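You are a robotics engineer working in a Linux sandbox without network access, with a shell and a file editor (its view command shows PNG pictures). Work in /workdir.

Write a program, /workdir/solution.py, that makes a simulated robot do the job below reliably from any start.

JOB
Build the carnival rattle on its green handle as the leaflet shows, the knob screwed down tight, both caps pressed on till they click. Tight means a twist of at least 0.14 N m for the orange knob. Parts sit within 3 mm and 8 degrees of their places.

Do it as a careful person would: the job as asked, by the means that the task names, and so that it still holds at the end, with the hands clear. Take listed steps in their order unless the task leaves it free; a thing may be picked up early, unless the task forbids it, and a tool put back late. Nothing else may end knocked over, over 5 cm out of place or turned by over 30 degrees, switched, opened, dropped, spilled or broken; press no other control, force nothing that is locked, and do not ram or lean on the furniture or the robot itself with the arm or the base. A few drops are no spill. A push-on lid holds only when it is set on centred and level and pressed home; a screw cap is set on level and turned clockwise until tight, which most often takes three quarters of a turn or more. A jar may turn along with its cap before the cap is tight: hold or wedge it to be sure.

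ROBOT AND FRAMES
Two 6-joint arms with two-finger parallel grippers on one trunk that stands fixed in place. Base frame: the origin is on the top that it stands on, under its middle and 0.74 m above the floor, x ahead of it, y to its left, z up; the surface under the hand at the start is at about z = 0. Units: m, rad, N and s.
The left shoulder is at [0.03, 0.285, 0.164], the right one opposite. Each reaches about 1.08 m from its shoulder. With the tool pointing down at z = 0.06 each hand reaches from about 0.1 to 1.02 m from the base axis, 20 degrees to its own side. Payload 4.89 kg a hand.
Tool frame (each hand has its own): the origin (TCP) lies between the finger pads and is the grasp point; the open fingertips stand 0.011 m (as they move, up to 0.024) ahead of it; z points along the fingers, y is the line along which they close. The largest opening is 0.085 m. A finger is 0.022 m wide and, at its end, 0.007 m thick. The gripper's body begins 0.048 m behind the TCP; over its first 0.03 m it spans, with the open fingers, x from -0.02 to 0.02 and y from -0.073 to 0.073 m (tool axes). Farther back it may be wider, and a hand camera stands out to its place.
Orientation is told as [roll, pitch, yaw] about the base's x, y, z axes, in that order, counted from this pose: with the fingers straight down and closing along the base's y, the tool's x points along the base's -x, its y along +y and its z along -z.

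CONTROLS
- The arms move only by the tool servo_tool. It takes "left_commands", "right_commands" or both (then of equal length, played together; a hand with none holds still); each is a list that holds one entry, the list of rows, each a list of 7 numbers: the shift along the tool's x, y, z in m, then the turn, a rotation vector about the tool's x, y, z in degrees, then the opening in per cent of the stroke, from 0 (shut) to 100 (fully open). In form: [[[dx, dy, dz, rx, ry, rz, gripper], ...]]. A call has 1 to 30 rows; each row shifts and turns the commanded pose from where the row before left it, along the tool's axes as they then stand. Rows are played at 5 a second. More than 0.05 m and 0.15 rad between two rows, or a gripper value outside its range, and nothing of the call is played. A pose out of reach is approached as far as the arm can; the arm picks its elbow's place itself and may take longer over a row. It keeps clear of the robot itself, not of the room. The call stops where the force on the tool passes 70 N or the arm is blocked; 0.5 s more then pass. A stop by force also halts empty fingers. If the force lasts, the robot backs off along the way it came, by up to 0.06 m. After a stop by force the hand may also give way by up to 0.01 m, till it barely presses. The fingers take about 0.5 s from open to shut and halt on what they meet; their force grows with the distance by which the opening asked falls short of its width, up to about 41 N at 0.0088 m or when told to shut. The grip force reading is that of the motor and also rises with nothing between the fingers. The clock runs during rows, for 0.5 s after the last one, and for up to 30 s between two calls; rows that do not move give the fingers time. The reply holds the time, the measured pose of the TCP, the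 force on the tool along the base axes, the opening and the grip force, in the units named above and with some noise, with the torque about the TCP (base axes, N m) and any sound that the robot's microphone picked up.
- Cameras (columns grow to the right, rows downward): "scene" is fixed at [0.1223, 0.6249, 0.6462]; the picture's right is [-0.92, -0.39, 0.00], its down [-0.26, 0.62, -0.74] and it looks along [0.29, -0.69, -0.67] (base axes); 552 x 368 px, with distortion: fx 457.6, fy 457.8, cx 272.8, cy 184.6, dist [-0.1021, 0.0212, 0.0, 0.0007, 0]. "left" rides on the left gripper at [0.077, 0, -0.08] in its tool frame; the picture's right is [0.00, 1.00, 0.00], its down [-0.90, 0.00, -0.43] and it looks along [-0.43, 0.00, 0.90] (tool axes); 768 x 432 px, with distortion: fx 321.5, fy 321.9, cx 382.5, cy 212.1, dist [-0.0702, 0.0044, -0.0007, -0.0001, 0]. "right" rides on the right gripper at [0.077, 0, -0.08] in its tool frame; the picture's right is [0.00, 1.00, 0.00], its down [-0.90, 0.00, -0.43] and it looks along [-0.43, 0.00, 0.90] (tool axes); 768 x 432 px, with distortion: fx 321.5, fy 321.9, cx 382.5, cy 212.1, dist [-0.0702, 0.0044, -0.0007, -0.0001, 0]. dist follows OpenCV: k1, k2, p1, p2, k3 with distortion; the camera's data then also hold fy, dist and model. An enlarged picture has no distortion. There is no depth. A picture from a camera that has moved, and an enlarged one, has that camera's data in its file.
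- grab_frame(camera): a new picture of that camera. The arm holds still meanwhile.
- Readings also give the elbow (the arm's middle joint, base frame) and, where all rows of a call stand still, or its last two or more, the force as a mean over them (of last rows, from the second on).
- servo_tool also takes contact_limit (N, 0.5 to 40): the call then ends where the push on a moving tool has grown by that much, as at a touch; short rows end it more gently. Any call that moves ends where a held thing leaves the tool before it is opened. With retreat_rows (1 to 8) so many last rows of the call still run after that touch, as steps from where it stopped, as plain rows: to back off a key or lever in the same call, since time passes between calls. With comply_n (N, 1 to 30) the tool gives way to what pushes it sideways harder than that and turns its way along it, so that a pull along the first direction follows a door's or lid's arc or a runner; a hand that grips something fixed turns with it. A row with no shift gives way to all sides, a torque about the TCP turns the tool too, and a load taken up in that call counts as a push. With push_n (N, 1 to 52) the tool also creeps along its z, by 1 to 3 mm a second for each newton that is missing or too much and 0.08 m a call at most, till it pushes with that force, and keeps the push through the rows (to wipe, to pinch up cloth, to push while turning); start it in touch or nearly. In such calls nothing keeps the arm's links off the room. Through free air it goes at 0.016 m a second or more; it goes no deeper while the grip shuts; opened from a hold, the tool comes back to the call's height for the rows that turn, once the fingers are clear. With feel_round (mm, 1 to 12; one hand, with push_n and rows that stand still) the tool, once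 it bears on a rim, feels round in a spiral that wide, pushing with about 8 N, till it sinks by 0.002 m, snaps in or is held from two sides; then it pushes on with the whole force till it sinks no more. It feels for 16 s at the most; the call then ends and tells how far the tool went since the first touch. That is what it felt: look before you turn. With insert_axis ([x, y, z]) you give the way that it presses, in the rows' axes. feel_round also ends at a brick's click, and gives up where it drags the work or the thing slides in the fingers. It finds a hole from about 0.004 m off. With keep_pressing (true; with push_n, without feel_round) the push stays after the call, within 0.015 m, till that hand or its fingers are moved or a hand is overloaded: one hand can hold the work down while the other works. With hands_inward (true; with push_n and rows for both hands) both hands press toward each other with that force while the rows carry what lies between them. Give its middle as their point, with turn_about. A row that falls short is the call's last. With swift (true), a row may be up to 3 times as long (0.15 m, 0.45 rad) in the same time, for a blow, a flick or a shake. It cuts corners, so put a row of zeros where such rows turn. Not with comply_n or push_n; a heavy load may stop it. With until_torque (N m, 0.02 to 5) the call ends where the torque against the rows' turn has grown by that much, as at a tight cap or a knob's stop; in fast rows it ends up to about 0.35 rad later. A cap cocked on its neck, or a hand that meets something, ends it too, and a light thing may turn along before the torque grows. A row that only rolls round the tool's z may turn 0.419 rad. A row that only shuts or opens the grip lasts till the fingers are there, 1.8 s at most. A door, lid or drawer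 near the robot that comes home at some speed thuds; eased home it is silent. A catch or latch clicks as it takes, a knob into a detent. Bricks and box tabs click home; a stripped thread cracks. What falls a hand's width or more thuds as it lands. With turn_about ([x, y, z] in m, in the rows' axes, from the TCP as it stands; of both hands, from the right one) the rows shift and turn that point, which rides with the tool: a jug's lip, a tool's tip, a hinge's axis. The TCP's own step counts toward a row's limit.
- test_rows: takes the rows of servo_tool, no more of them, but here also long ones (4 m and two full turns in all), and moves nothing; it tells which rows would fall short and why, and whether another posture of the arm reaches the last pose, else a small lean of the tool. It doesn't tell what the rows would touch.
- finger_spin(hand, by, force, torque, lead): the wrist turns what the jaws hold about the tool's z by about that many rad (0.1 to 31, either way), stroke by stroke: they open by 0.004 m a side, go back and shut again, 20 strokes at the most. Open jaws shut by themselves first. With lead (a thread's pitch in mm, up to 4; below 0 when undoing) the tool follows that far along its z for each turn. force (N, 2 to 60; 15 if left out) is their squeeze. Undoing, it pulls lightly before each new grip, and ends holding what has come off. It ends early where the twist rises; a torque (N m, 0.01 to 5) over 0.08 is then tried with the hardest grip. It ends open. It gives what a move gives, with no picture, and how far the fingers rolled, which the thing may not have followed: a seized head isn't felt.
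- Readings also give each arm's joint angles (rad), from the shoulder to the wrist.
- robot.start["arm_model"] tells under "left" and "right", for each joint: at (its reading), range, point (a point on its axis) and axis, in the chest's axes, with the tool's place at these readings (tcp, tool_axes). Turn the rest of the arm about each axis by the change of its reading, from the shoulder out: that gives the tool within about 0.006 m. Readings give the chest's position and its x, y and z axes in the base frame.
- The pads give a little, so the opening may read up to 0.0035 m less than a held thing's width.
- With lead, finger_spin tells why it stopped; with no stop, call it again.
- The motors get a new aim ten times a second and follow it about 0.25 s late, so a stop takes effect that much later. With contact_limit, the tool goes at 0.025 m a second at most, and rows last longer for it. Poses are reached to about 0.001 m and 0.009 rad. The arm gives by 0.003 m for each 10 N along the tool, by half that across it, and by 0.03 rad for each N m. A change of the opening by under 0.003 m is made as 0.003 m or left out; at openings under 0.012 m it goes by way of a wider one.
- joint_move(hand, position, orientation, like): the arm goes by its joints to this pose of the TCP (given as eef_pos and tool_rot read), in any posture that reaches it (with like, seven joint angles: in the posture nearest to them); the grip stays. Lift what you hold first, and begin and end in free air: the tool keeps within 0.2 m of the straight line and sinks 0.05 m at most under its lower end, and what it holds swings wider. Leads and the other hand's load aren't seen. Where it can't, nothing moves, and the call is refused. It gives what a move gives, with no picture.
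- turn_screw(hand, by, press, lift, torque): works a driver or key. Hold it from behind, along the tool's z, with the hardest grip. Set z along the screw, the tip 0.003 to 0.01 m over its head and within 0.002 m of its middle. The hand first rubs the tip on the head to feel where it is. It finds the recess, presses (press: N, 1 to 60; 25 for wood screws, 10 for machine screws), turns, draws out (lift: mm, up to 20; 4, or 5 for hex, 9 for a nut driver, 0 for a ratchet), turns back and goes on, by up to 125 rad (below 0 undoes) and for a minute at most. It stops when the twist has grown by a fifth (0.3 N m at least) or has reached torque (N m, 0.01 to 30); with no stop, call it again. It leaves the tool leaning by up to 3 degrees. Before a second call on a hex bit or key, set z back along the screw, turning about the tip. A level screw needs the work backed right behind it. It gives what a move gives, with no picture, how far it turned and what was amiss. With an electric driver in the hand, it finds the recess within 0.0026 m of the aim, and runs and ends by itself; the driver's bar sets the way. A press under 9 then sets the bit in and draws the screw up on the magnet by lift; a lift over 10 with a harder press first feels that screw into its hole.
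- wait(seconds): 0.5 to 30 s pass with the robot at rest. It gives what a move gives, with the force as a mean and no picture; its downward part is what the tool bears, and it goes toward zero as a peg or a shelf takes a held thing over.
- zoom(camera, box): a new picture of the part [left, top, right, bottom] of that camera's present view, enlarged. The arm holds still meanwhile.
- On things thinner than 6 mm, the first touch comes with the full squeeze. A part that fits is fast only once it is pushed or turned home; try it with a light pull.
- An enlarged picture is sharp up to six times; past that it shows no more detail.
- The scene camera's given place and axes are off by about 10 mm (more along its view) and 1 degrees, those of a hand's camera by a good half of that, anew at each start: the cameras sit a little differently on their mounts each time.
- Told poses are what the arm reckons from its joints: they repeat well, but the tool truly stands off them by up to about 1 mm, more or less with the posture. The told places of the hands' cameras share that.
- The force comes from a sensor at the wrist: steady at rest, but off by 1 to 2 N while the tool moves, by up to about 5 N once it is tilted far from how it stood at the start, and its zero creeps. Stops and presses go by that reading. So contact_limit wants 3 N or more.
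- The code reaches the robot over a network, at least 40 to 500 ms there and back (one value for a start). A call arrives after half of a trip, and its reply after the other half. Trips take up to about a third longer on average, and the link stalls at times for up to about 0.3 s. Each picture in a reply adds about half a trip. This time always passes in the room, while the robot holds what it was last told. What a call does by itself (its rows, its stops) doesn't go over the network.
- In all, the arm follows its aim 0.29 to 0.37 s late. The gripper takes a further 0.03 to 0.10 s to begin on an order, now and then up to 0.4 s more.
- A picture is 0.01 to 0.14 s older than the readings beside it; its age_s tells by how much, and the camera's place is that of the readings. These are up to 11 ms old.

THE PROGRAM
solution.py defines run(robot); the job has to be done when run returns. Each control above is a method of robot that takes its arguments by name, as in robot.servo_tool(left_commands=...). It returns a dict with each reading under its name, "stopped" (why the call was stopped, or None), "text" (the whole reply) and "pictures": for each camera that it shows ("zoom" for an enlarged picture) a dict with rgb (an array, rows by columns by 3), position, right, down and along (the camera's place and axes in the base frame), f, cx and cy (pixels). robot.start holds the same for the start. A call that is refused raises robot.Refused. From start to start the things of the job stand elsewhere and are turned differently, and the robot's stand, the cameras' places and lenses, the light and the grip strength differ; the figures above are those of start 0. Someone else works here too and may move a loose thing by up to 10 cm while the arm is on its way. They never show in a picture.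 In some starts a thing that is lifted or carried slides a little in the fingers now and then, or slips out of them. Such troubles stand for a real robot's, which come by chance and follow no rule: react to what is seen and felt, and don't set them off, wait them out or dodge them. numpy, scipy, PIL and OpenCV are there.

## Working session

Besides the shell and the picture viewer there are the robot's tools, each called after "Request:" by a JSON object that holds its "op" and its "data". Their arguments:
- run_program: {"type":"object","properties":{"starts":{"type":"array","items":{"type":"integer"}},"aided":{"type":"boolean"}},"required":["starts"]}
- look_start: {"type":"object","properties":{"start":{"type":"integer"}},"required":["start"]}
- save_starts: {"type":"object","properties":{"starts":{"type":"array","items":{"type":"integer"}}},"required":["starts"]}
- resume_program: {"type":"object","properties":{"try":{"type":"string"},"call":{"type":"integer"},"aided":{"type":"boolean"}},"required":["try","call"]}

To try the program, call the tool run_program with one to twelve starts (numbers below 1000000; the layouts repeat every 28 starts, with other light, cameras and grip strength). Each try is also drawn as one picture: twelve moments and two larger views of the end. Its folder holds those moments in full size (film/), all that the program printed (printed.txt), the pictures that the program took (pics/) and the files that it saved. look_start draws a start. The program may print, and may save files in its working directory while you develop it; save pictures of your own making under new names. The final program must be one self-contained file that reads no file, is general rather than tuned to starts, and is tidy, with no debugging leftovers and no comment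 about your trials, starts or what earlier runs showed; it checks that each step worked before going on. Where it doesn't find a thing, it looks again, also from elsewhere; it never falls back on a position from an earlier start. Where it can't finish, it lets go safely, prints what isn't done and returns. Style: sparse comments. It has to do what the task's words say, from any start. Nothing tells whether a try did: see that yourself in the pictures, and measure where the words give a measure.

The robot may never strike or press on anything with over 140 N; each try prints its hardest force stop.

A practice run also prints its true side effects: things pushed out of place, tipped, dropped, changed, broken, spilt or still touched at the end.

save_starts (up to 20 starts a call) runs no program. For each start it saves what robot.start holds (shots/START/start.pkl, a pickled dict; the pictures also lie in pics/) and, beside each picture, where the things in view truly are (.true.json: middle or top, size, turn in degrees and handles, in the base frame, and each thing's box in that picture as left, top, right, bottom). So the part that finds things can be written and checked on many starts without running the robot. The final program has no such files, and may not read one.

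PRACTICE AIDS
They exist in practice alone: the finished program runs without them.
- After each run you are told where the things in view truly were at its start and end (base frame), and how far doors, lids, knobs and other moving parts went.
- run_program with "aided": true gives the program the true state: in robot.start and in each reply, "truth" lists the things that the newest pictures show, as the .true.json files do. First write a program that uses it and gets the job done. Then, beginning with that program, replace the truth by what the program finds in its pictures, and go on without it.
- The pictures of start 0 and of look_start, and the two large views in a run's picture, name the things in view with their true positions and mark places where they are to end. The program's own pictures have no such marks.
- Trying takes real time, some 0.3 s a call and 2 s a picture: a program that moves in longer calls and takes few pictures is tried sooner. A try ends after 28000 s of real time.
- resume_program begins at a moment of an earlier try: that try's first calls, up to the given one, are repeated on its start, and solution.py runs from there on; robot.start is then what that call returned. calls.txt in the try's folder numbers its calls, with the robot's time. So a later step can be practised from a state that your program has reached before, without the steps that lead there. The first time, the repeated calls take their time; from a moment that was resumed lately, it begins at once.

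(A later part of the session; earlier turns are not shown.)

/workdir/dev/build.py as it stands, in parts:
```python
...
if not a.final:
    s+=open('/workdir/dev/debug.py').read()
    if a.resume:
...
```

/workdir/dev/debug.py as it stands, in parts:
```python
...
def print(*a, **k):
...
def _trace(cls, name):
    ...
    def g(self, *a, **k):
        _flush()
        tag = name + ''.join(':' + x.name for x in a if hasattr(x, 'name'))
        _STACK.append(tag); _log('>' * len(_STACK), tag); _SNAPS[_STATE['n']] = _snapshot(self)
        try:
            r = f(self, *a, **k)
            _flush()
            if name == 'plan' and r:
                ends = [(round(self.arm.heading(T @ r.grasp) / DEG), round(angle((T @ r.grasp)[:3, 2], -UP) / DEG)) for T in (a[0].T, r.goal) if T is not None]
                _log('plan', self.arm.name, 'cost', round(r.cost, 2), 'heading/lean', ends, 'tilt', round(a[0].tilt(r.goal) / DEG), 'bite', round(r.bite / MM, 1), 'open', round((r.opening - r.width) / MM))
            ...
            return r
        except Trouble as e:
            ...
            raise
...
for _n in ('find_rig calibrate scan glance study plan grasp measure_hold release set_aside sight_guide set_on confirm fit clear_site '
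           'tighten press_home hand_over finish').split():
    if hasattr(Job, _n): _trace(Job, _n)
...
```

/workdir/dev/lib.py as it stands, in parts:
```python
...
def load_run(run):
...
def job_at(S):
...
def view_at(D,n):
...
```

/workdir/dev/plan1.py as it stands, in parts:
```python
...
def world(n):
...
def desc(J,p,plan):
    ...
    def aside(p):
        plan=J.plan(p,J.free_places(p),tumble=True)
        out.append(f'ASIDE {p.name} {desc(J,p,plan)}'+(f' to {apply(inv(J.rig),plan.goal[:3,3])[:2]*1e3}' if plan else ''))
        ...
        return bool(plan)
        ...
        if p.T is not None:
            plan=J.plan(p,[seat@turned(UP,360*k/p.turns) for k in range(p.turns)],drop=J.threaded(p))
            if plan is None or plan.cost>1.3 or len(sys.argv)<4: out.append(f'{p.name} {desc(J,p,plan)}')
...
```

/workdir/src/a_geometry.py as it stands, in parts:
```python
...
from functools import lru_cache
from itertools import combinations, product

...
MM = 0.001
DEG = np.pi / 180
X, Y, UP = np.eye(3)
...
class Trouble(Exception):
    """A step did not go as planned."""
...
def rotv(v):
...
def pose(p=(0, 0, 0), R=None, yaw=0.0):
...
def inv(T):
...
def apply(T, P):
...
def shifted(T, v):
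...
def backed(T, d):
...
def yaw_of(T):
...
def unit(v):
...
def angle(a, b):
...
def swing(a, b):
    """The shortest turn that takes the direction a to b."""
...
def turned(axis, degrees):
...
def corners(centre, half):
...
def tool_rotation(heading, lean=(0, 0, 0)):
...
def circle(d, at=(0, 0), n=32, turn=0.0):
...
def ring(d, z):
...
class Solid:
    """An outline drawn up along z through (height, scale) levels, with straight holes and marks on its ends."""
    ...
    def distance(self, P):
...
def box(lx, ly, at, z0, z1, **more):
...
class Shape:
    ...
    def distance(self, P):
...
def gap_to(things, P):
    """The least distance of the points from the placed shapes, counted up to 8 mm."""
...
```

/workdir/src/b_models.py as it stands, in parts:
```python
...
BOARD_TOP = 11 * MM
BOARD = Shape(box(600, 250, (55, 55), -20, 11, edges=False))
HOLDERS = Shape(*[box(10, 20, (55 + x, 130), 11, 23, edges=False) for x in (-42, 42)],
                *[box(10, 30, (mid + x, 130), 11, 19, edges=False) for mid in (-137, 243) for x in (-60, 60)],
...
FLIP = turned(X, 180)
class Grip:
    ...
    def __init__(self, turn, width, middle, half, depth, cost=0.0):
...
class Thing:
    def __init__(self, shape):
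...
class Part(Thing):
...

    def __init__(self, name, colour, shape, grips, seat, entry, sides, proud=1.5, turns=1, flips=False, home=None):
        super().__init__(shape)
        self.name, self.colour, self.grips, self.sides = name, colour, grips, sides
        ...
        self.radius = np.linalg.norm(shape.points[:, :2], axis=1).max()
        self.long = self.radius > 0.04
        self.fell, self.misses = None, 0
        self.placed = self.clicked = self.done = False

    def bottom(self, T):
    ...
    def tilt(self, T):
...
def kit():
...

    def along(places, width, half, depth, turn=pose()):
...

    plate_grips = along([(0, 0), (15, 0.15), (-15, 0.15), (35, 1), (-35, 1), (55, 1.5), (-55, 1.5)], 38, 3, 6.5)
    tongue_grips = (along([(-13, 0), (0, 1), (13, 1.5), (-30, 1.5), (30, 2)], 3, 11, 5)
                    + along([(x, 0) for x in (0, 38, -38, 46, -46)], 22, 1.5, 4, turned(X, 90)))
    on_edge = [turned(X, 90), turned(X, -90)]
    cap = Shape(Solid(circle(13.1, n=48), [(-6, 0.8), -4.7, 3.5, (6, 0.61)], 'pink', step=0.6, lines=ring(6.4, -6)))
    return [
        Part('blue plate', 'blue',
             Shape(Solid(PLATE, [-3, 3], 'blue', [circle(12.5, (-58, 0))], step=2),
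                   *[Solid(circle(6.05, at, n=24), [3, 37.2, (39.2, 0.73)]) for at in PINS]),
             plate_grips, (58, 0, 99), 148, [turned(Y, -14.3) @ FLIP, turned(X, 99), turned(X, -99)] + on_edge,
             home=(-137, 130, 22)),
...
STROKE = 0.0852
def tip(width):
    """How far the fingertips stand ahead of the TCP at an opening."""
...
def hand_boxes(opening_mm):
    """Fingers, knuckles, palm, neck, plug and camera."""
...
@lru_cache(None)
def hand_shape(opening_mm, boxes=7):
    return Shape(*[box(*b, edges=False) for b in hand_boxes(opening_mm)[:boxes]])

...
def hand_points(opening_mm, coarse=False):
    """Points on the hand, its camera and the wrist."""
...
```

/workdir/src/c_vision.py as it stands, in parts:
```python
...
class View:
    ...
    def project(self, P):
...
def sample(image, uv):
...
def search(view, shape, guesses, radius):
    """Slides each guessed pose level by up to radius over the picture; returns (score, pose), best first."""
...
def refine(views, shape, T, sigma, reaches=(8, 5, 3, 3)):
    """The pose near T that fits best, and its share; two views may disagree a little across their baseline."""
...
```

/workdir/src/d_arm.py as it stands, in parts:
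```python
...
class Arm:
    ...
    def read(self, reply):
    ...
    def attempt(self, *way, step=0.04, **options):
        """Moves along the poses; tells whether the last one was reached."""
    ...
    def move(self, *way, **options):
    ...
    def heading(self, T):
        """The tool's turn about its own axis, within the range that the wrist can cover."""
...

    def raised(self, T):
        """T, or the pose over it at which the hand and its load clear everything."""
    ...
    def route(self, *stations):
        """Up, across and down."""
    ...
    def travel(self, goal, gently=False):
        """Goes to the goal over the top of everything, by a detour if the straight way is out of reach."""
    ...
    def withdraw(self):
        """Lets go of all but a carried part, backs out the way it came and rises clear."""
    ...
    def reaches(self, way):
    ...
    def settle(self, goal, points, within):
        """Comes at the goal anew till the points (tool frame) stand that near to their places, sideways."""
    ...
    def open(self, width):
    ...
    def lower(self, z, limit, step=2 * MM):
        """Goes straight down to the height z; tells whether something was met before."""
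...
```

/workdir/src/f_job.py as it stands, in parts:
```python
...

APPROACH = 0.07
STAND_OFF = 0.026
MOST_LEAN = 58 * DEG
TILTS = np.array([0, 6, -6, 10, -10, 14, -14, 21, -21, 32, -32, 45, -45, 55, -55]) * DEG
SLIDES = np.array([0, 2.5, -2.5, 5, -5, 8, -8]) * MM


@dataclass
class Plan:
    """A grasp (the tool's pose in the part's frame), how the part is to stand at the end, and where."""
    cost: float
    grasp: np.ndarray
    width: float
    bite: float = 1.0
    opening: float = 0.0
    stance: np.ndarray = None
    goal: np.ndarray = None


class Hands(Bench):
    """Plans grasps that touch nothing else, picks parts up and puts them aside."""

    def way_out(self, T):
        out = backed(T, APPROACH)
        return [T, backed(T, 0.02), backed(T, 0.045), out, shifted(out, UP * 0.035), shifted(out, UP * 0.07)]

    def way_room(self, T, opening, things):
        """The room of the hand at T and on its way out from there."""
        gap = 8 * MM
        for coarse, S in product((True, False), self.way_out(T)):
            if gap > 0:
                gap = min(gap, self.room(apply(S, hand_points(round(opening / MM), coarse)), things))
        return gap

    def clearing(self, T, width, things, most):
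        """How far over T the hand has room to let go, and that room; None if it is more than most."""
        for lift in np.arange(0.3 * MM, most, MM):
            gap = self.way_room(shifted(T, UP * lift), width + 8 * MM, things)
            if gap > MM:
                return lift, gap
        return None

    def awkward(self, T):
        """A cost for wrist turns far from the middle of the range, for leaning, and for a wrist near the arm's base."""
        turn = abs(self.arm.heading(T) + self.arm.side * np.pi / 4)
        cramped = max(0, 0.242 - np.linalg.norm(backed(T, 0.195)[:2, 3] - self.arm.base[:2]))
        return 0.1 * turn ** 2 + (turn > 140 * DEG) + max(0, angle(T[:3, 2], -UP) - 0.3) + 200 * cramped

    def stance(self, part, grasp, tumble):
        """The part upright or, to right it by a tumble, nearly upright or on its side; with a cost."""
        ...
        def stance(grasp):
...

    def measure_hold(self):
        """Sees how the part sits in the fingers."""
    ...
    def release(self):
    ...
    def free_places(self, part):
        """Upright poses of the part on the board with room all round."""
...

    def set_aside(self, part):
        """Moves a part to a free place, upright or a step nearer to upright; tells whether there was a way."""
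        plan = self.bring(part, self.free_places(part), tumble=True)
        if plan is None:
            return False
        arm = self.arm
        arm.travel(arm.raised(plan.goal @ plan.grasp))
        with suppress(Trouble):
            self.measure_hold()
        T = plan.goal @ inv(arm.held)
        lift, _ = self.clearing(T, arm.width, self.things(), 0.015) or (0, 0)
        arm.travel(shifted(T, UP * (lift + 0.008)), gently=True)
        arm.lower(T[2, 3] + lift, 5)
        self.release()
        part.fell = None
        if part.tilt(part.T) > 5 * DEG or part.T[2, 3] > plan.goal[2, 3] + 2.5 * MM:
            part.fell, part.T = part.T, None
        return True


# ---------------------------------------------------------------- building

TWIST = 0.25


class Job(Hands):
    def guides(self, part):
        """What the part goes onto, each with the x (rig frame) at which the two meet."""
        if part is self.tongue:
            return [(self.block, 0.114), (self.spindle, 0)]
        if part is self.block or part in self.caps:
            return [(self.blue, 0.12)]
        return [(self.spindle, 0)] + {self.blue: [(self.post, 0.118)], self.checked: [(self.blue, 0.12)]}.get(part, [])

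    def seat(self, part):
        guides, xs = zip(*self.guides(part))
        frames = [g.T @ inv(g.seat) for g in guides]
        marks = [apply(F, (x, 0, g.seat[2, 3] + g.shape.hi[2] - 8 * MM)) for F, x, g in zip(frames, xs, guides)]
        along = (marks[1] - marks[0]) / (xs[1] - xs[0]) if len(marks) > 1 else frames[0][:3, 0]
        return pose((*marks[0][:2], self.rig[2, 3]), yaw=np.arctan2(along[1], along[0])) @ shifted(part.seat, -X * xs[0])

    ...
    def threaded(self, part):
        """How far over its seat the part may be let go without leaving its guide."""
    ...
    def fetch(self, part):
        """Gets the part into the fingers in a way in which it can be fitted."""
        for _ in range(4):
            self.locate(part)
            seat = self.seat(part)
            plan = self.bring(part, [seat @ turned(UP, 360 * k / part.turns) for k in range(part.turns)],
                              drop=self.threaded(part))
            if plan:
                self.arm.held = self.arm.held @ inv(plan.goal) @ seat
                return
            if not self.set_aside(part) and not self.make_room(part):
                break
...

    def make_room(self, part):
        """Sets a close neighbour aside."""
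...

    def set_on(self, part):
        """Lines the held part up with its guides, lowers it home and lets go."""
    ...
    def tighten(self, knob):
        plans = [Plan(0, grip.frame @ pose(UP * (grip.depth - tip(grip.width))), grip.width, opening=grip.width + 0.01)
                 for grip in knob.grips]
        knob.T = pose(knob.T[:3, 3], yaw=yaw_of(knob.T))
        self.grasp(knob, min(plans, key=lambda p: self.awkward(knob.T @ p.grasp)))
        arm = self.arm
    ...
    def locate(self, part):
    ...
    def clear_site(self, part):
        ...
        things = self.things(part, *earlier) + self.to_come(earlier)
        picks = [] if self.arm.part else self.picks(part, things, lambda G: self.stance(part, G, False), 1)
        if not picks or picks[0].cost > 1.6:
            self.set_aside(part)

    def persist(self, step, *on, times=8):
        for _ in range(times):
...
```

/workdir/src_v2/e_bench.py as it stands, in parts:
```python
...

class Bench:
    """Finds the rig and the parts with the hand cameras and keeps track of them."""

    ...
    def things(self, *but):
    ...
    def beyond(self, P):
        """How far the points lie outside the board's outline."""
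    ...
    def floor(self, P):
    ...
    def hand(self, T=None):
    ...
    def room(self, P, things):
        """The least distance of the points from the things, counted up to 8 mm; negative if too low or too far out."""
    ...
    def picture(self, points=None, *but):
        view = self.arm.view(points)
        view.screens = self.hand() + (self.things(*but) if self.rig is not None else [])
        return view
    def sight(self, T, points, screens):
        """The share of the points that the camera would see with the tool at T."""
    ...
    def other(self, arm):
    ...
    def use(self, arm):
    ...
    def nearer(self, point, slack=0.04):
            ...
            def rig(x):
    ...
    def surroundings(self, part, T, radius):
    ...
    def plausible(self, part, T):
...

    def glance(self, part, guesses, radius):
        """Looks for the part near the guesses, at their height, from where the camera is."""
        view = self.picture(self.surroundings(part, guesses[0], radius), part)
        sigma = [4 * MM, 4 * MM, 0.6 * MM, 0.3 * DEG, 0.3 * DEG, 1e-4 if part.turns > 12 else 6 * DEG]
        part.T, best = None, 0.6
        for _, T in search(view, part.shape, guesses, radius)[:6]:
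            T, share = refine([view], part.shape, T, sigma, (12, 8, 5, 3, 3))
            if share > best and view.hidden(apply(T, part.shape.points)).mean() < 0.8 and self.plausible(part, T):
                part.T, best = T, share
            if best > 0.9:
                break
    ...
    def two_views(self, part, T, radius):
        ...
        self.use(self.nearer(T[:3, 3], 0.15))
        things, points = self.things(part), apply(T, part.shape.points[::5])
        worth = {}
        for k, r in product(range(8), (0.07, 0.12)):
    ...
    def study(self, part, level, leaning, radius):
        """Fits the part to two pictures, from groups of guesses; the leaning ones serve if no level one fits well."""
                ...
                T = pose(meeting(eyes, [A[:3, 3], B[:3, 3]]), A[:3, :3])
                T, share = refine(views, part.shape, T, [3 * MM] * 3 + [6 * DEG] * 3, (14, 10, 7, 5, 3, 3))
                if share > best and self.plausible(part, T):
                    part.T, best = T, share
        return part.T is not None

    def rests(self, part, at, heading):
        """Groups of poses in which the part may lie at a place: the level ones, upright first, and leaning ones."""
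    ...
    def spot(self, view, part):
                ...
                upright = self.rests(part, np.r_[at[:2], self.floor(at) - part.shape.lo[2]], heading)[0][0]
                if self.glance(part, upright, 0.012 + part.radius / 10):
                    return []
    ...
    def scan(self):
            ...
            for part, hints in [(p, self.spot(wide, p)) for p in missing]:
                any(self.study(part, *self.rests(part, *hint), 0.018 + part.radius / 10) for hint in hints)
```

View /tmp/m.png

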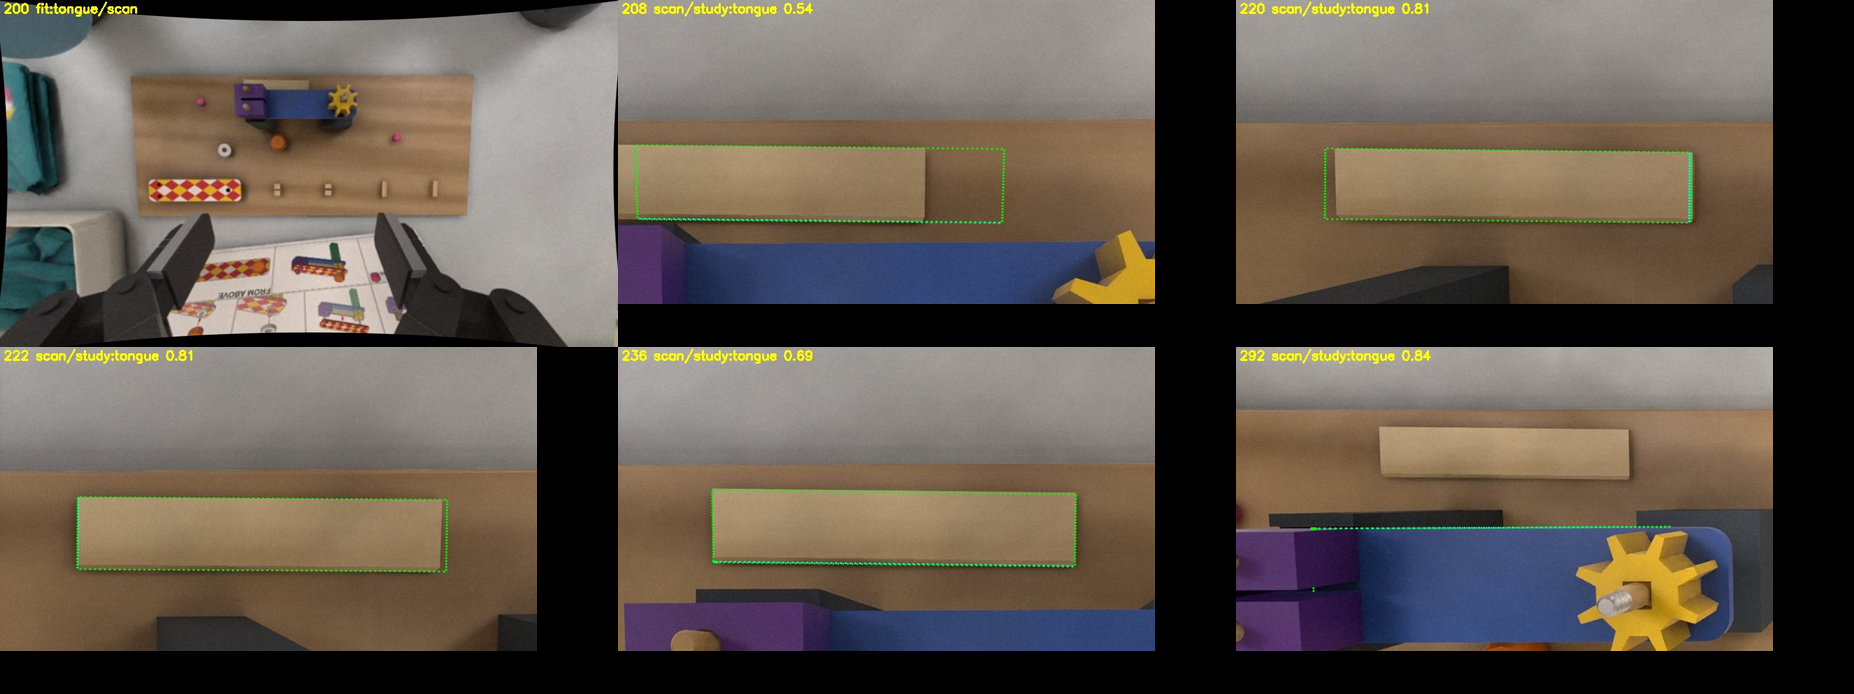

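```bash
cd /workdir && rm -rf src_v2 && cp -r src src_v2 && python3 - <<'EOF'
import sys;sys.path.insert(0,'dev');from sub import sub
sub('src/b_models.py',
("BOARD = Shape(box(600, 250, (55, 55), -20, 11, edges=False))\n",
 "BOARD, BOARD_CORE = (Shape(box(600, 250, (55, 55), -20, top, edges=False)) for top in (11, 9))\n"),
("""    def __init__(self, name, colour, shape, grips, seat, entry, sides, proud=1.5, turns=1, flips=False, home=None):
""","""    def __init__(self, name, colour, shape, grips, seat, entry, sides, proud=1.5, turns=1, flips=False, home=None):
"""),
("""        self.long = self.radius > 0.04
""","""        self.long = self.radius > 0.04
        self.blind_hole = turns >= 12 and not flips
"""),
("""    plate_grips = along([(0, 0), (15, 0.15), (-15, 0.15), (35, 1), (-35, 1), (55, 1.5), (-55, 1.5)], 38, 3, 6.5)
    tongue_grips = (along([(-13, 0), (0, 1), (13, 1.5), (-30, 1.5), (30, 2)], 3, 11, 5)
                    + along([(x, 0) for x in (0, 38, -38, 46, -46)], 22, 1.5, 4, turned(X, 90)))
    on_edge = [turned(X, 90), turned(X, -90)]
    cap = Shape(Solid(circle(13.1, n=48), [(-6, 0.8), -4.7, 3.5, (6, 0.61)], 'pink', step=0.6, lines=ring(6.4, -6)))
""","""    on_edge = [turned(X, 90), turned(X, -90)]
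    plate_grips = (along([(0, 0), (15, 0.15), (-15, 0.15), (35, 1), (-35, 1), (55, 1.5), (-55, 1.5)], 38, 3, 6.5)
                   + along([(x, 0) for x in (35, -35, -55)], 6, 19, 0, on_edge[0]))
    tongue_grips = (along([(-13, 0), (0, 1), (13, 1.5), (-30, 1.5), (30, 2), (46, 2.5), (-46, 2.5)], 3, 11, 5)
                    + along([(x, 0) for x in (25, -25, 46, -46)], 22, 1.5, 4, on_edge[0]))
    cap = Shape(Solid(circle(13.1, n=48), [(-6, 0.94), -5, 3.5, (6, 0.61)], 'pink', step=0.6, lines=ring(6.2, -6)))
"""),
("def hand_shape(opening_mm, boxes=7):\n    return Shape(*[box(*b, edges=False) for b in hand_boxes(opening_mm)[:boxes]])",
 "def hand_shape(opening_mm, boxes=7):\n    return Shape(*[box(*b, edges=False) for b in hand_boxes(opening_mm)[:boxes]])"),
)
sub('src/e_bench.py',
("""class Bench:
""","""def right_way_up(view, part, T):
    \"\"\"Whether the end that faces the camera shows a dark hole just if it should.\"\"\"
    facing = unit(view.T[:3, 3] - T[:3, 3]) @ T[:3, 2]
    if not part.blind_hole or abs(facing) < 0.6:
        return True
    z = np.sign(facing) * part.shape.hi[2]
    P = apply(T, [np.c_[circle(d * MM), np.full(32, z)] for d in (3, 9.5)])
    middle, around = np.median(sample(view.smooth, view.project(P)).sum(2), 1)
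    return view.hidden(P[0]).any() or (middle < 0.72 * around) == (facing < 0)


class Bench:
"""),
("view.screens = self.hand() + (self.things(*but) if self.rig is not None else [])",
 "view.screens = self.hand() + (self.things(*but) + [(BOARD_CORE, self.rig)] if self.rig is not None else [])"),
("""    def glance(self, part, guesses, radius):
        \"\"\"Looks for the part near the guesses, at their height, from where the camera is.\"\"\"
        view = self.picture(self.surroundings(part, guesses[0], radius), part)
        sigma = [4 * MM, 4 * MM, 0.6 * MM, 0.3 * DEG, 0.3 * DEG, 1e-4 if part.turns > 12 else 6 * DEG]
        part.T, best = None, 0.6
        for _, T in search(view, part.shape, guesses, radius)[:6]:
            T, share = refine([view], part.shape, T, sigma, (12, 8, 5, 3, 3))
            if share > best and view.hidden(apply(T, part.shape.points)).mean() < 0.8 and self.plausible(part, T):
                part.T, best = T, share
""","""    def shown(self, views, part, T):
        hidden = min(view.hidden(apply(T, part.shape.points)).mean() for view in views)
        return hidden < 0.75 and self.plausible(part, T) and all(right_way_up(view, part, T) for view in views)

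    def glance(self, part, guesses, radius, best=0.6):
        \"\"\"Looks for the part near the guesses, at their height, from where the camera is.\"\"\"
        view = self.picture(self.surroundings(part, guesses[0], radius), part)
        part.T = None
        for _, T in search(view, part.shape, guesses, radius)[:6]:
            T, share = refine([view], part.shape, T, level_sigma(part), (12, 8, 5, 3, 3))
            if share > best and self.shown([view], part, T):
                part.T, best = T, share
"""),
("""def right_way_up(""","""def level_sigma(part):
    return [4 * MM, 4 * MM, 0.6 * MM, 0.3 * DEG, 0.3 * DEG, 1e-4 if part.turns > 12 else 6 * DEG]


def right_way_up("""),
("""        things, points = self.things(part), apply(T, part.shape.points[::5])
""","""        things, points = self.things(part) + [(BOARD_CORE, self.rig)], apply(T, part.shape.points[::5])
"""),
("""                T, share = refine(views, part.shape, T, [3 * MM] * 3 + [6 * DEG] * 3, (14, 10, 7, 5, 3, 3))
                if share > best and self.plausible(part, T):
                    part.T, best = T, share
""","""                starts = [(T, [3 * MM] * 3 + [6 * DEG] * 3, 0)]
                over = part.bottom(T) - self.floor(T[:3, 3])
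                if k < len(level) and abs(over) < 0.012:
                    starts.append((shifted(T, -UP * over), level_sigma(part)[:5] + [6 * DEG], 0.1))
                for T, sigma, bonus in starts:
                    T, share = refine(views, part.shape, T, sigma, (14, 10, 7, 5, 3, 3))
                    if share > 0.6 and share + bonus > best and self.shown(views, part, T):
                        part.T, best = T, share + bonus
"""),
("if self.glance(part, upright, 0.012 + part.radius / 10):","if self.glance(part, upright, 0.012 + part.radius / 10, 0.8):"),
("any(self.study(part, *self.rests(part, *hint), 0.018 + part.radius / 10) for hint in hints)",
 "any(self.study(part, *self.rests(part, *hint), 0.016 + part.radius / 3) for hint in hints)"),
)
EOF
cat > dev/t4.py <<'EOF'
exec(open('/workdir/dev/lib.py').read())
# re-run study on stored view pairs: RUN first second part x y z heading(rig deg)
def restudy(run,a,b,k,at,heading,D={}):
    if run not in D: D[run]=load_run(run)
    (J1,v1),(J,v2)=view_at(D[run],a),view_at(D[run],b);part=J.parts[k]
    v1.screens=J1.hand()+J.things(part)+[(BOARD_CORE,J.rig)];v2.screens=J.hand()+v1.screens[1:]
    J.two_views=lambda *a:[v1,v2];t=time.time()
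    ok=J.study(part,*J.rests(part,apply(J.rig,np.array(at)*MM),yaw_of(J.rig)+heading*DEG),0.016+part.radius/3)
    print(run,a,part.name,ok and (apply(inv(J.rig),part.T[:3,3])*1e3,round(part.tilt(part.T)/DEG,1),round(refine([v1,v2],part.shape,part.T,[1e-5]*6,(3,))[1],2)),f'{time.time()-t:.1f}s')
    return J,part,v1,v2
if __name__=='__main__':
    for a in (208,220,236,252,268,284,292,306): restudy('023_start27',a,a+2,3,(75 if a in(208,284,292) else 98,-45,12.5),0)
    for a in (194,208,226): restudy('023_start23',a,a+2,3,(75,-40,12.5),0)
    for a in (250,326,374): restudy('023_start2',a,a+2,7 if a==250 else 8,(172,-75,8),0)
    restudy('023_start2',258,260,7,(-20,60,17),0)
    restudy('023_start2',38,40,2,(75,190,20),0)
    restudy('023_start25',38,40,2,(-260,45,20),0)
EOF
python3 dev/t4.py
```

```text
023_start27 208 tongue (array([100.16, -49.58,  13.7 ]), np.float64(80.5), np.float64(0.82)) 1.1s
023_start27 220 tongue (array([100.47, -49.58,  16.88]), np.float64(89.3), np.float64(0.83)) 4.8s
023_start27 236 tongue (array([100.45, -49.14,  15.5 ]), np.float64(87.3), np.float64(0.78)) 5.1s
023_start27 252 tongue (array([100.03, -49.34,  12.09]), np.float64(90.0), np.float64(0.65)) 5.1s
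023_start27 268 tongue (array([100.19, -49.56,  14.28]), np.float64(82.0), np.float64(0.82)) 1.0s
023_start27 284 tongue (array([100.63, -49.47,  13.28]), np.float64(90.0), np.float64(0.61)) 5.1s
023_start27 292 tongue (array([100.2 , -49.49,  11.85]), np.float64(90.0), np.float64(0.71)) 5.0s
023_start27 306 tongue (array([100.3 , -49.57,  12.52]), np.float64(90.0), np.float64(0.77)) 0.9s
023_start23 194 tongue (array([100.13, -34.71,  22.73]), np.float64(0.1), np.float64(0.93)) 1.1s
023_start23 208 tongue False 4.4s
023_start23 226 tongue False 4.4s
023_start2 250 first cap (array([175.25, -77.76,   6.44]), np.float64(180.0), np.float64(0.78)) 1.7s
023_start2 326 second cap (array([176.35, -77.62,   4.66]), np.float64(180.0), np.float64(0.87)) 1.5s
023_start2 374 second cap (array([175.21, -77.42,   7.01]), np.float64(180.0), np.float64(0.84)) 1.6s
023_start2 258 first cap (array([-21.05,  62.48,  16.7 ]), np.float64(0.0), np.float64(0.96)) 1.6s
023_start2 38 block (array([ 75.71, 190.88,  20.03]), np.float64(25.8), np.float64(0.99)) 9.9s
023_start25 38 block (array([-261.59,   43.86,   19.77]), np.float64(16.3), np.float64(0.97)) 6.4s
```

```bash
cd /workdir && python3 - <<'EOF'
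import sys;sys.path.insert(0,'dev');from sub import sub
sub('src/e_bench.py',
("""                starts = [(T, [3 * MM] * 3 + [6 * DEG] * 3, 0)]
                over = part.bottom(T) - self.floor(T[:3, 3])
                if k < len(level) and abs(over) < 0.012:
                    starts.append((shifted(T, -UP * over), level_sigma(part)[:5] + [6 * DEG], 0.1))
                for T, sigma, bonus in starts:
                    T, share = refine(views, part.shape, T, sigma, (14, 10, 7, 5, 3, 3))
                    if share > 0.6 and share + bonus > best and self.shown(views, part, T):
                        part.T, best = T, share + bonus
""","""                over = part.bottom(T) - self.floor(T[:3, 3])
                for lying in (False, True)[:1 + (k < len(level) and abs(over) < 0.012)]:
                    sigma = level_sigma(part) if lying else [3 * MM] * 3 + [6 * DEG] * 3
                    F, share = refine(views, part.shape, shifted(T, -UP * over * lying), sigma, (14, 10, 7, 5, 3, 3))
                    share += 0.07 * lying
                    if share > best and (lying or self.propped(part, F)) and self.shown(views, part, F):
                        part.T, best = F, share
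"""),
("""    def shown(self,""","""    def propped(self, part, T):
        P = apply(T, part.shape.points[::3])
        return gap_to(self.things(part), P) < 4 * MM or np.ptp(self.floor(P)) > 0

    def shown(self,"""),
)
s=open('src/f_job.py').read()
head=s[:s.index('APPROACH = 0.07')]
tail=s[s.index('# ---------------------------------------------------------------- building'):]
body='''APPROACH = 0.07
STAND_OFF = 0.026
MOST_LEAN = 58 * DEG
TILTS = np.array([0, 6, -6, 10, -10, 14, -14, 21, -21, 32, -32, 45, -45, 55, -55]) * DEG
ROLLS = np.array([0, 8, -8]) * DEG
SLIDES = np.array([0, 2.5, -2.5, 5, -5, 8, -8]) * MM


@dataclass
class Plan:
    """The tool's pose in the part's frame as it comes (take) and once the pads have squared the part (grasp),
    the part's attitude (stance) and pose (goal) at the end, and how the other hand is to take it there (sequel)."""
    cost: float
    take: np.ndarray
    grasp: np.ndarray
    width: float
    opening: float = 0.0
    bite: float = 1.0
    stance: np.ndarray = None
    goal: np.ndarray = None
    sequel: 'Plan' = None


def square_on(grip, spare, A=pose()):
    G = A @ grip.frame @ pose(UP * (grip.depth - tip(grip.width)))
    return Plan(grip.cost, G, G, grip.width, grip.width + 2 * spare)


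def upright(part, grasp):
    """The part's attitude for fitting, with a cost; None if the tool would lean too far."""
    S = FLIP if part.flips and grasp[2, 2] > 0 else pose()
    return S if angle((S @ grasp)[:3, 2], -UP) < 23 * DEG else None, 0.0


def righting(part, grasp):
    """As upright, or, to right a small part by a tumble, nearly upright or on its side."""
    S = FLIP if part.flips and grasp[2, 2] > 0 else pose()
    lean = swing((S @ grasp)[:3, 2], -UP)
    size = angle((S @ grasp)[:3, 2], -UP)
    if size < (MOST_LEAN if part.long else 38 * DEG):
        return S, 0.0
    for tilt, cost in ((min(size - 38 * DEG, 24 * DEG), 0), (90 * DEG, 2)):
        if not part.long and abs(size - tilt) < MOST_LEAN:
            S = pose(R=rotv(lean * tilt / size)) @ S
            return shifted(S, UP * (part.shape.lo[2] - part.bottom(S))), cost + tilt
    return None, np.inf


def any_way(part, grasp):
    return pose(), 0.0


def onto(places):
    return lambda pick: [replace(pick, goal=place @ pick.stance) for place in places]


class Hands(Bench):
    """Plans grasps that touch nothing else, picks parts up and gets them out of awkward places."""

    def way_out(self, T):
        out = backed(T, APPROACH)
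        return [T, backed(T, 0.02), backed(T, 0.045), out, shifted(out, UP * 0.035), shifted(out, UP * 0.07)]

    def way_room(self, T, opening, things):
        """The room of the hand at T and on its way out from there."""
        gap = 8 * MM
        for coarse, S in product((True, False), self.way_out(T)):
            if gap > 0:
                gap = min(gap, self.room(apply(S, hand_points(round(opening / MM), coarse)), things))
        return gap

    def clearing(self, T, width, things, most):
        """How far over T the hand has room to let go, and that room; None if it is more than most."""
        for lift in np.arange(0.3 * MM, most, MM):
            gap = self.way_room(shifted(T, UP * lift), width + 8 * MM, things)
            if gap > MM:
                return lift, gap
        return None

    def grasps(self, part, stance):
        """All ways to lay the pads on the part's faces with the fingertips clear of what it lies on."""
        bottom = part.bottom(part.T)
        for grip, tilt, roll in product(part.grips, TILTS, ROLLS[:1 if part.long else 3]):
            F = part.T @ grip.frame
            turn = tilt + np.round(np.arctan2(-F[2, 0], -F[2, 2]) / (np.pi / 2)) * np.pi / 2
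            square = grip.frame @ pose(R=rotv(Y * turn))
            rolled = square @ pose(R=rotv(X * roll))
            T = part.T @ rolled
            S, base = stance(part, square)
            if S is None or abs(F[2, 1]) > 0.6 or T[2, 2] > -np.cos(MOST_LEAN):
                continue
            base += grip.cost + 2 * abs(tilt) + 12 * abs(roll) + self.arm.awkward(T)
            face, full = grip.face @ rotv(Y * turn), max(grip.depth, 5 * MM * abs(np.sin(turn)))
            for slide in SLIDES:
                ends = apply(T, corners((slide, 0, full), (0.011, grip.width / 2 + 0.011, 0)))
                backs = [max(0, (floor + 1.6 * MM - ends[:, 2]).max() / -T[2, 2]) for floor in (self.floor(ends), bottom)]
                for back in backs[:1 + (backs[1] > backs[0] + MM)]:
                    bite = full - back - face[np.abs(face[:, 0] - slide) < 9.5 * MM, 2].min(initial=1)
                    if bite > min(3.5 * MM, 0.4 * np.ptp(grip.face[:, 2])):
                        tcp = pose((slide, 0, full - back - tip(grip.width)))
                        cost = base + 50 * abs(slide) + max(0, 1 - bite / (6.5 * MM)) * 2
                        yield Plan(cost, rolled @ tcp, square @ tcp, grip.width, bite=bite, stance=S)

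    def picks(self, part, things, stance, most=24):
        """The best ways to take hold of the part where it lies."""
        points, plans = part.shape.points[::4], []
        for plan in sorted(self.grasps(part, stance), key=lambda p: p.cost):
            if len(plans) >= most and plan.cost > min(p.cost for p in plans):
                break
            T, load = part.T @ plan.take, apply(inv(plan.grasp), points)
            gap, spare = max((self.way_room(T, plan.width + 2 * spare, things) + spare, spare) for spare in (5 * MM, 2.5 * MM))
            gap -= spare
            if (gap > 0.8 * MM and hand_shape(round(plan.width / MM) + 3).distance(load).min() > 0
                    and all(gap_to(things, apply(S, load)) > -1.4 * MM for S in self.way_out(T)[1:])):
                seen = self.sight(backed(T, STAND_OFF), apply(T, load[::2]), things)
                plan.cost += (13 * MM - gap - spare) / (8 * MM) + (gap < 2 * MM) + 1 - seen
                plan.opening = plan.width + 2 * spare
                plans.append(plan)
        return sorted(plans, key=lambda p: p.cost)[:most]

    def arms_for(self, part):
        """Puts the arm nearer to the part to use, then the other one."""
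        first = self.nearer(part.T[:3, 3])
        for arm in (first, self.other(first)):
            self.use(arm)
            yield arm

    def plan(self, part, stance, ends, drop=8 * MM):
        """The best way to bring the part to one of the goals that ends(pick) offers, or None."""
        things, held = self.things(part), self.arm.part is part
        for arm in [self.arm] if held else self.arms_for(part):
            picks = ([Plan(0, None, inv(arm.held), arm.width, stance=stance(part, inv(arm.held))[0])] if held
                     else self.picks(part, things, stance))
            pairs = [replace(end, cost=end.cost + arm.awkward(end.goal @ end.grasp))
                     for pick in picks if pick.stance is not None for end in ends(pick)]
            plans = []
            for plan in sorted(pairs, key=lambda p: p.cost):
                clear = len(plans) < 30 and self.clearing(plan.goal @ plan.grasp, plan.width, things, drop)
                if clear:
                    plans.append(replace(plan, cost=plan.cost + 150 * clear[0] + 1 - clear[1] / (8 * MM)))
            for plan in sorted(plans, key=lambda p: p.cost):
                put, way = plan.goal @ plan.grasp, [arm.aim]
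                if not held:
                    out = backed(part.T @ plan.take, APPROACH)
                    way = arm.route(arm.aim, out) + [part.T @ plan.take, out]
                if arm.reaches(way + arm.route(way[-1], shifted(put, UP * APPROACH)) + [put]):
                    return plan
        return None

    def grasp(self, part, plan, look=True):
        """Closes the fingers on the part, after a last look at it."""
        arm = self.arm
        arm.grip = 100 * plan.opening / STROKE
        arm.travel(backed(part.T @ plan.take, APPROACH), gently=True)
        arm.exit = arm.aim[:3, 3]
        arm.move(backed(part.T @ plan.take, STAND_OFF), step=5 * MM, contact_limit=6)
        if look and self.sight(arm.T, apply(part.T, part.shape.points), self.hand() + self.things(part)) > 0.3:
            known = part.T
            if not self.glance(part, [known], 5 * MM, 0.5):
                part.T = known
                raise Trouble(f'the {part.name} is no longer where it was')
        T = part.T @ plan.take
        arm.settle(backed(T, STAND_OFF), np.zeros((1, 3)), 0.6 * MM)
        if not arm.attempt(T, step=3 * MM, contact_limit=6) and (T - arm.T)[:3, 3] @ T[:3, 2] > 1.5 * MM:
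            raise Trouble(f'the fingers met something beside the {part.name}')
        if plan.bite < 3 * MM:
            arm.lower(T[2, 3] - 4 * MM, 4, MM)
            arm.move(shifted(arm.T, UP * (tip(plan.width) - tip(plan.opening) + 0.6 * MM)))
        arm.open(0)
        if not max(plan.width - 4 * MM, 1.2 * MM) < arm.width < plan.width + 2.5 * MM:
            arm.open(plan.opening)
            raise Trouble(f'the fingers did not get the {part.name}')

    def carry(self, part, plan):
        arm = self.arm
        arm.part, arm.held, part.T = part, inv(plan.grasp) @ plan.take @ inv(arm.T) @ part.T, None

    def bring(self, part, *purpose):
        """Picks the part up, unless it is held, in a way that serves the purpose; returns the plan or None."""
        plan = self.plan(part, *purpose)
        if plan and self.arm.part is None:
            self.grasp(part, plan)
            self.carry(part, plan)
            self.arm.withdraw()
        return plan

''' + s[s.index('    def measure_hold(self):'):s.index('    def set_aside(self, part):')] + '''    def set_aside(self, part):
        """Moves a part to a free place, upright or a step nearer to upright; tells whether there was a way."""
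        plan = self.bring(part, righting, onto(self.free_places(part)))
        if plan is None:
            return False
        arm = self.arm
        arm.travel(arm.raised(plan.goal @ plan.grasp))
        with suppress(Trouble):
            self.measure_hold()
        T = plan.goal @ inv(arm.held)
        lift, _ = self.clearing(T, arm.width, self.things(), 0.015) or (0, 0)
        arm.travel(shifted(T, UP * (lift + 0.008)), gently=True)
        arm.lower(T[2, 3] + lift, 5)
        self.release()
        part.fell = None
        if part.tilt(part.T) > 5 * DEG or part.T[2, 3] > plan.goal[2, 3] + 2.5 * MM:
            part.fell, part.T = part.T, None
        return True

    def make_room(self, part):
        """Sets a close neighbour aside."""
        near = [p for p in self.parts if p is not part and p.T is not None and not (p.placed or p.long or self.arm.part)
                and part.shape.distance(apply(inv(part.T), p.T[:3, 3])) < 0.05]
        return any(self.set_aside(p) for p in near)

    def offers(self, part, pick):
        """Poses in which to hold the part out so that the other hand gets a grasp fit for building."""
        side, meeting_point = self.arm.side, np.array([self.rig[0, 3] + 0.09, 0, 0.27])
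        giver = [(hand_shape(round(pick.width / MM) + 8, 8), pick.grasp)]
        for grip, A in product(part.grips, part.alike):
            sequel = square_on(grip, 9 * MM, A)
            a, b = pick.grasp[:3, 2], sequel.take[:3, 2]
            half = angle(a, b) / 2
            if half < 35 * DEG or upright(part, sequel.take)[0] is None:
                continue
            if gap_to(giver, apply(sequel.take, hand_points(round(sequel.opening / MM)))) > 7 * MM:
                axes = [(0, s * np.sin(half), -np.cos(half)) for s in (-side, side)] + [-X]
                R = Rotation.align_vectors(axes, [a, b, pick.grasp[:3, 0]], [1, 1, 0.1])[0].as_matrix()
                goal = pose(meeting_point, R)
                cost = pick.cost + sequel.cost + self.other(self.arm).awkward(goal @ sequel.take)
                yield replace(pick, cost=cost, goal=goal, sequel=sequel)

    def hand_over(self, part):
        """Passes a long part that lies the wrong way from one hand to the other; tells whether there was a way."""
        plan = part.long and self.bring(part, any_way, lambda pick: self.offers(part, pick))
        if not plan:
            return False
        giver, taker = self.arm, self.other(self.arm)
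        giver.travel(plan.goal @ plan.grasp)
        self.measure_hold()
        self.arm, part.T = taker, giver.T @ giver.held
        try:
            self.grasp(part, plan.sequel, look=False)
        except Trouble:
            taker.withdraw()
            part.T = None
            self.use(giver)
            raise
        self.carry(part, plan.sequel)
        giver.part, giver.exit, taker.exit = None, backed(giver.aim, APPROACH)[:3, 3], None
        giver.withdraw()
        giver.travel(giver.rest)
        return True

    def drags(self, part, things):
        """Ways to draw the part into the open with the shut fingertips on its top, best first: (tool's pose, shift)."""
        P = apply(part.T, part.shape.points)
        tops = []
        for x in np.linspace(-0.85, 0.85, 5) * part.shape.hi[0] if part.long else [0]:
            ray = apply(part.T, X * x) + np.outer(np.arange(0.05, -0.005, -0.2 * MM), UP)
            tops.append(ray[np.argmax(part.shape.distance(apply(inv(part.T), ray)) < 0.2 * MM)])
        options = []
        for way, length in product(np.c_[circle(2, n=16), np.zeros(16)], (0.04, 0.07, 0.1)):
            path = np.vstack([P[::4] + way * s for s in np.arange(0.005, length + MM, 0.005)])
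            if gap_to(things, path + UP * MM) < min(MM, gap_to(things, P + UP * MM) - MM):
                continue
            if (self.floor(path) > part.bottom(part.T) + 4 * MM).any():
                continue
            end = apply(inv(self.rig), part.T[:3, 3] + way * length)
            off_rattle = np.linalg.norm(end[:2] - (np.clip(end[0], -0.02, 0.14), 0))
            worth = min(off_rattle, 0.12) - 0.2 * np.linalg.norm(end[:2] - (0.06, 0.07)) + 0.005 * self.chance.random()
            worth -= 3 * max(0, self.beyond(part.T[:3, 3] + way * length) + 0.015)
            for top, heading, lean in product(tops, np.arange(8) * np.pi / 4, [0, 20, 35, 50, -20, -35, -50]):
                R = tool_rotation(heading)
                for axis in R.T[:1 + (lean != 0)]:
                    T = pose(R=rotv(axis * lean * DEG) @ R)
                    ends = apply(T, corners((0, 0, tip(0)), (0.011, 0.0076, 0)))
                    T[:3, 3] = top - ends[ends[:, 2] < ends[:, 2].min() + MM].mean(0)
                    options.append((self.arm.awkward(T) - 40 * worth, len(options), T, way * length))
        for _, _, T, shift in sorted(options)[:4000]:
            if all(self.way_room(shifted(T, shift * k), 0, things) > MM for k in (0, 1, 0.25, 0.5, 0.75)):
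                yield T, shift

    def drag(self, part):
        """Draws a part that cannot be gripped where it lies into the open; tells whether there was a way."""
        for arm in [] if self.arm.part else self.arms_for(part):
            for T, shift in islice(self.drags(part, self.things(part)), 25):
                if arm.reaches(arm.route(arm.aim, backed(T, APPROACH)) + [T, shifted(T, shift)]):
                    arm.grip = 0.0
                    arm.travel(backed(T, APPROACH), gently=True)
                    arm.exit = arm.aim[:3, 3]
                    arm.move(backed(T, 0.01), shifted(T, UP * 3 * MM), step=5 * MM, contact_limit=6)
                    arm.lower(T[2, 3] - 4 * MM, 5, MM)
                    arm.attempt(shifted(arm.aim, shift), step=4 * MM, contact_limit=15)
                    arm.attempt(shifted(arm.T, UP * 3 * MM))
                    arm.exit = backed(arm.aim, APPROACH)[:3, 3]
                    arm.withdraw()
                    part.fell, part.T = shifted(part.T, shift), None
                    return True
        return False


'''
open('src/f_job.py','w').write(head+body+tail)
s=open('src/f_job.py').read()
i=s.rindex('    def make_room(self, part):');j=s.index('    def set_on(self, part):')
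open('src/f_job.py','w').write(s[:i]+s[j:])
sub('src/f_job.py',
("""        for _ in range(4):
            self.locate(part)
            seat = self.seat(part)
            plan = self.bring(part, [seat @ turned(UP, 360 * k / part.turns) for k in range(part.turns)],
                              drop=self.threaded(part))
""","""        for _ in range(6):
            self.locate(part)
            seat = self.seat(part)
            places = [seat @ turned(UP, 360 * k / part.turns) for k in range(part.turns)]
            plan = self.bring(part, upright, onto(places), self.threaded(part))
"""),
("if not self.set_aside(part) and not self.make_room(part):","if not (self.hand_over(part) or self.set_aside(part) or self.make_room(part) or self.drag(part)):"),
("""        plans = [Plan(0, grip.frame @ pose(UP * (grip.depth - tip(grip.width))), grip.width, opening=grip.width + 0.01)
                 for grip in knob.grips]
""","""        plans = [square_on(grip, 5 * MM) for grip in knob.grips]
"""),
("self.awkward(knob.T @ p.grasp)","self.arm.awkward(knob.T @ p.take)"),
("self.picks(part, things, lambda G: self.stance(part, G, False), 1)","self.picks(part, things, upright, 1)"),
("""        if not picks or picks[0].cost > 1.6:
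            self.set_aside(part)
""","""        if not picks or picks[0].cost > 1.6:
            self.set_aside(part)
"""),
("def persist(self, step, *on, times=8):","def persist(self, step, *on, times=12):"),
)
sub('src/d_arm.py',
("""    def raised(self, T):""",'''    def awkward(self, T):
        """A cost for wrist turns far from the middle of the range, for leaning, and for a wrist near the arm's base."""
        turn = abs(self.heading(T) + self.side * np.pi / 4)
        cramped = max(0, 0.248 - np.linalg.norm(backed(T, 0.195)[:2, 3] - self.base[:2]))
        return 0.1 * turn ** 2 + (turn > 140 * DEG) + max(0, angle(T[:3, 2], -UP) - 0.3) + 200 * cramped

    def raised(self, T):'''))
sub('src/a_geometry.py',("from itertools import combinations, product","from itertools import combinations, islice, product"))
sub('dev/plan1.py',("J.plan(p,J.free_places(p),tumble=True)","J.plan(p,righting,onto(J.free_places(p)))"),
("J.plan(p,[seat@turned(UP,360*k/p.turns) for k in range(p.turns)],drop=J.threaded(p))","J.plan(p,upright,onto([seat@turned(UP,360*k/p.turns) for k in range(p.turns)]),J.threaded(p))"))
sub('dev/debug.py',("'tighten press_home hand_over finish'","'tighten press_home hand_over drag finish'"),
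("ends = [(round(self.arm.heading(T @ r.grasp) / DEG), round(angle((T @ r.grasp)[:3, 2], -UP) / DEG)) for T in (a[0].T, r.goal) if T is not None]",
 "ends = [(round(self.arm.heading(T @ G) / DEG), round(angle((T @ G)[:3, 2], -UP) / DEG)) for T, G in ((a[0].T, r.take), (r.goal, r.grasp)) if T is not None]"))
EOF
python3 dev/t4.py 2>&1 | sed 's/np.float64//g; s/array//'
cat > dev/t3.py <<'EOF'
exec(open('/workdir/dev/plan1.py').read().split("if __name__")[0])
def prep(run,n):
    J=job_at(load_run(run)['snaps'][n]);J.use=lambda a:setattr(J,'arm',a)
    for a in(J.left,J.right): a.reaches=lambda w:True
    return J
def show_drag(J,p):
    t=time.time()
    for arm in (J.right,J.left):
        J.arm=arm
        for T,s in islice(J.drags(p,J.things(p)),2): print('  drag',arm.name,round(arm.heading(T)/DEG),round(angle(T[:3,2],-UP)/DEG),apply(inv(J.rig),T[:3,3])*1e3,s@J.rig[:3,:3]*1e3,f'{time.time()-t:.1f}s')
def show_over(J,p):
    t=time.time();pl=J.plan(p,any_way,lambda k:J.offers(p,k))
    print('  over',desc(J,p,pl),pl and (pl.grasp[:3,3]*1e3,pl.sequel.take[:3,3]*1e3,round(J.other(J.arm).heading(pl.goal@pl.sequel.take)/DEG)),f'{time.time()-t:.1f}s')
if __name__=='__main__':
    J=prep('023_start24',61);p=J.caps[1];J.arm=J.right;t=time.time()
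    for pl in J.picks(p,J.things(p),righting,8):
        T=p.T@pl.take;print(round(pl.cost,2),round(J.arm.heading(T)/DEG),T[:3,2],round(np.linalg.norm(backed(T,.195)[:2,3]-J.arm.base[:2]),3),round(pl.bite*1e3,1))
    print(time.time()-t)
    J=prep('023_start24',447);show_drag(J,J.caps[1])
    J=prep('023_start23',197);p=J.tongue;print('edge tongue');show_over(J,p);show_drag(J,p)
    J=prep('023_start27',239);p=J.tongue;p.T=J.rig@pose((.1,-.0497,.0125))@p.sides[0];print('flat tongue');show_over(J,p);show_drag(J,p)
    p.T=J.rig@pose((-.12,.1,.0125),yaw=.3)@p.sides[0];print('flat, open');show_over(J,p)
    p=J.checked;p.T=J.rig@p.home@FLIP;print('checked flipped');show_over(J,p)
    J=world(0);p=J.blue
    for S in p.sides[:3]:
        p.T=J.rig@shifted(pose((-.13,.05,0),yaw=.2)@S,UP*(.011-p.bottom(S)));J.cog.T=J.block.T=None;print('blue');show_over(J,p)
EOF
python3 dev/t3.py
```

```text
023_start27 208 tongue (([100.25, -49.37,  13.01]), (90.0), (0.68)) 4.6s
023_start27 220 tongue (([100.19, -49.64,  12.62]), (90.0), (0.6)) 4.4s
023_start27 236 tongue (([100.5 , -49.36,  12.25]), (90.0), (0.6)) 4.6s
023_start27 252 tongue (([100.03, -49.34,  12.09]), (90.0), (0.65)) 4.9s
023_start27 268 tongue (([100.12, -49.39,  13.43]), (90.0), (0.7)) 4.4s
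023_start27 284 tongue (([100.63, -49.47,  13.28]), (90.0), (0.61)) 4.6s
023_start27 292 tongue (([100.2 , -49.49,  11.85]), (90.0), (0.71)) 4.7s
023_start27 306 tongue (([100.3 , -49.57,  12.52]), (90.0), (0.77)) 0.9s
023_start23 194 tongue (([100.13, -34.71,  22.73]), (0.1), (0.93)) 1.1s
023_start23 208 tongue False 4.1s
023_start23 226 tongue False 4.0s
023_start2 250 first cap (([175.25, -77.76,   6.44]), (180.0), (0.78)) 1.5s
023_start2 326 second cap (([176.35, -77.63,   4.67]), (180.0), (0.87)) 1.6s
023_start2 374 second cap (([175.21, -77.42,   7.01]), (180.0), (0.84)) 1.5s
023_start2 258 first cap (([-21.05,  62.48,  16.7 ]), (0.0), (0.96)) 1.5s
023_start2 38 block (([ 75.71, 190.88,  20.03]), (25.8), (0.99)) 9.5s
023_start25 38 block (([-261.59,   43.86,   19.77]), (16.3), (0.97)) 6.3s
2.52 90 [ 0.    0.17 -0.98] 0.236 4.6
2.64 90 [ 0.    0.11 -0.99] 0.247 6.0
3.59 90 [ 0.    0.17 -0.98] 0.238 5.1
4.02 -90 [ 0.    0.17 -0.98] 0.236 4.6
4.13 -90 [ 0.    0.11 -0.99] 0.247 6.0
4.9 75 [ 0.04  0.17 -0.98] 0.229 4.6
5.08 -90 [ 0.    0.17 -0.98] 0.238 5.1
5.1 90 [-0.14  0.1  -0.98] 0.268 3.5
3.2153191566467285
edge tongue
  over r90/14>-23/88 c6.6 b17.9 (array([-50.64,   0.  ,  18.59]), array([-13.  ,  -0.  , -19.16]), 24) 3.8s
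  drag right 45 35 [151.63 -37.82  59.9 ] [100.    0.1   0. ] 1.8s
  drag right 0 35 [155.81 -34.44  57.95] [100.    0.1   0. ] 1.9s
  drag left -45 35 [153.6  -39.79  57.95] [100.    0.1   0. ] 3.7s
  drag left 0 35 [155.81 -34.44  57.95] [100.    0.1   0. ] 3.9sTraceback (most recent call last):
  File "/workdir/dev/t3.py", line 21, in <module>
    J=prep('023_start27',239);p=J.tongue;p.T=J.rig@pose((.1,-.0497,.0125))@p.sides[0];print('flat tongue');show_over(J,p);show_drag(J,p)
  File "/workdir/dev/t3.py", line 3, in prep
    J=job_at(load_run(run)['snaps'][n]);J.use=lambda a:setattr(J,'arm',a)
             ~~~~~~~~~~~~~~~~~~~~~~^^^
KeyError: 239
```

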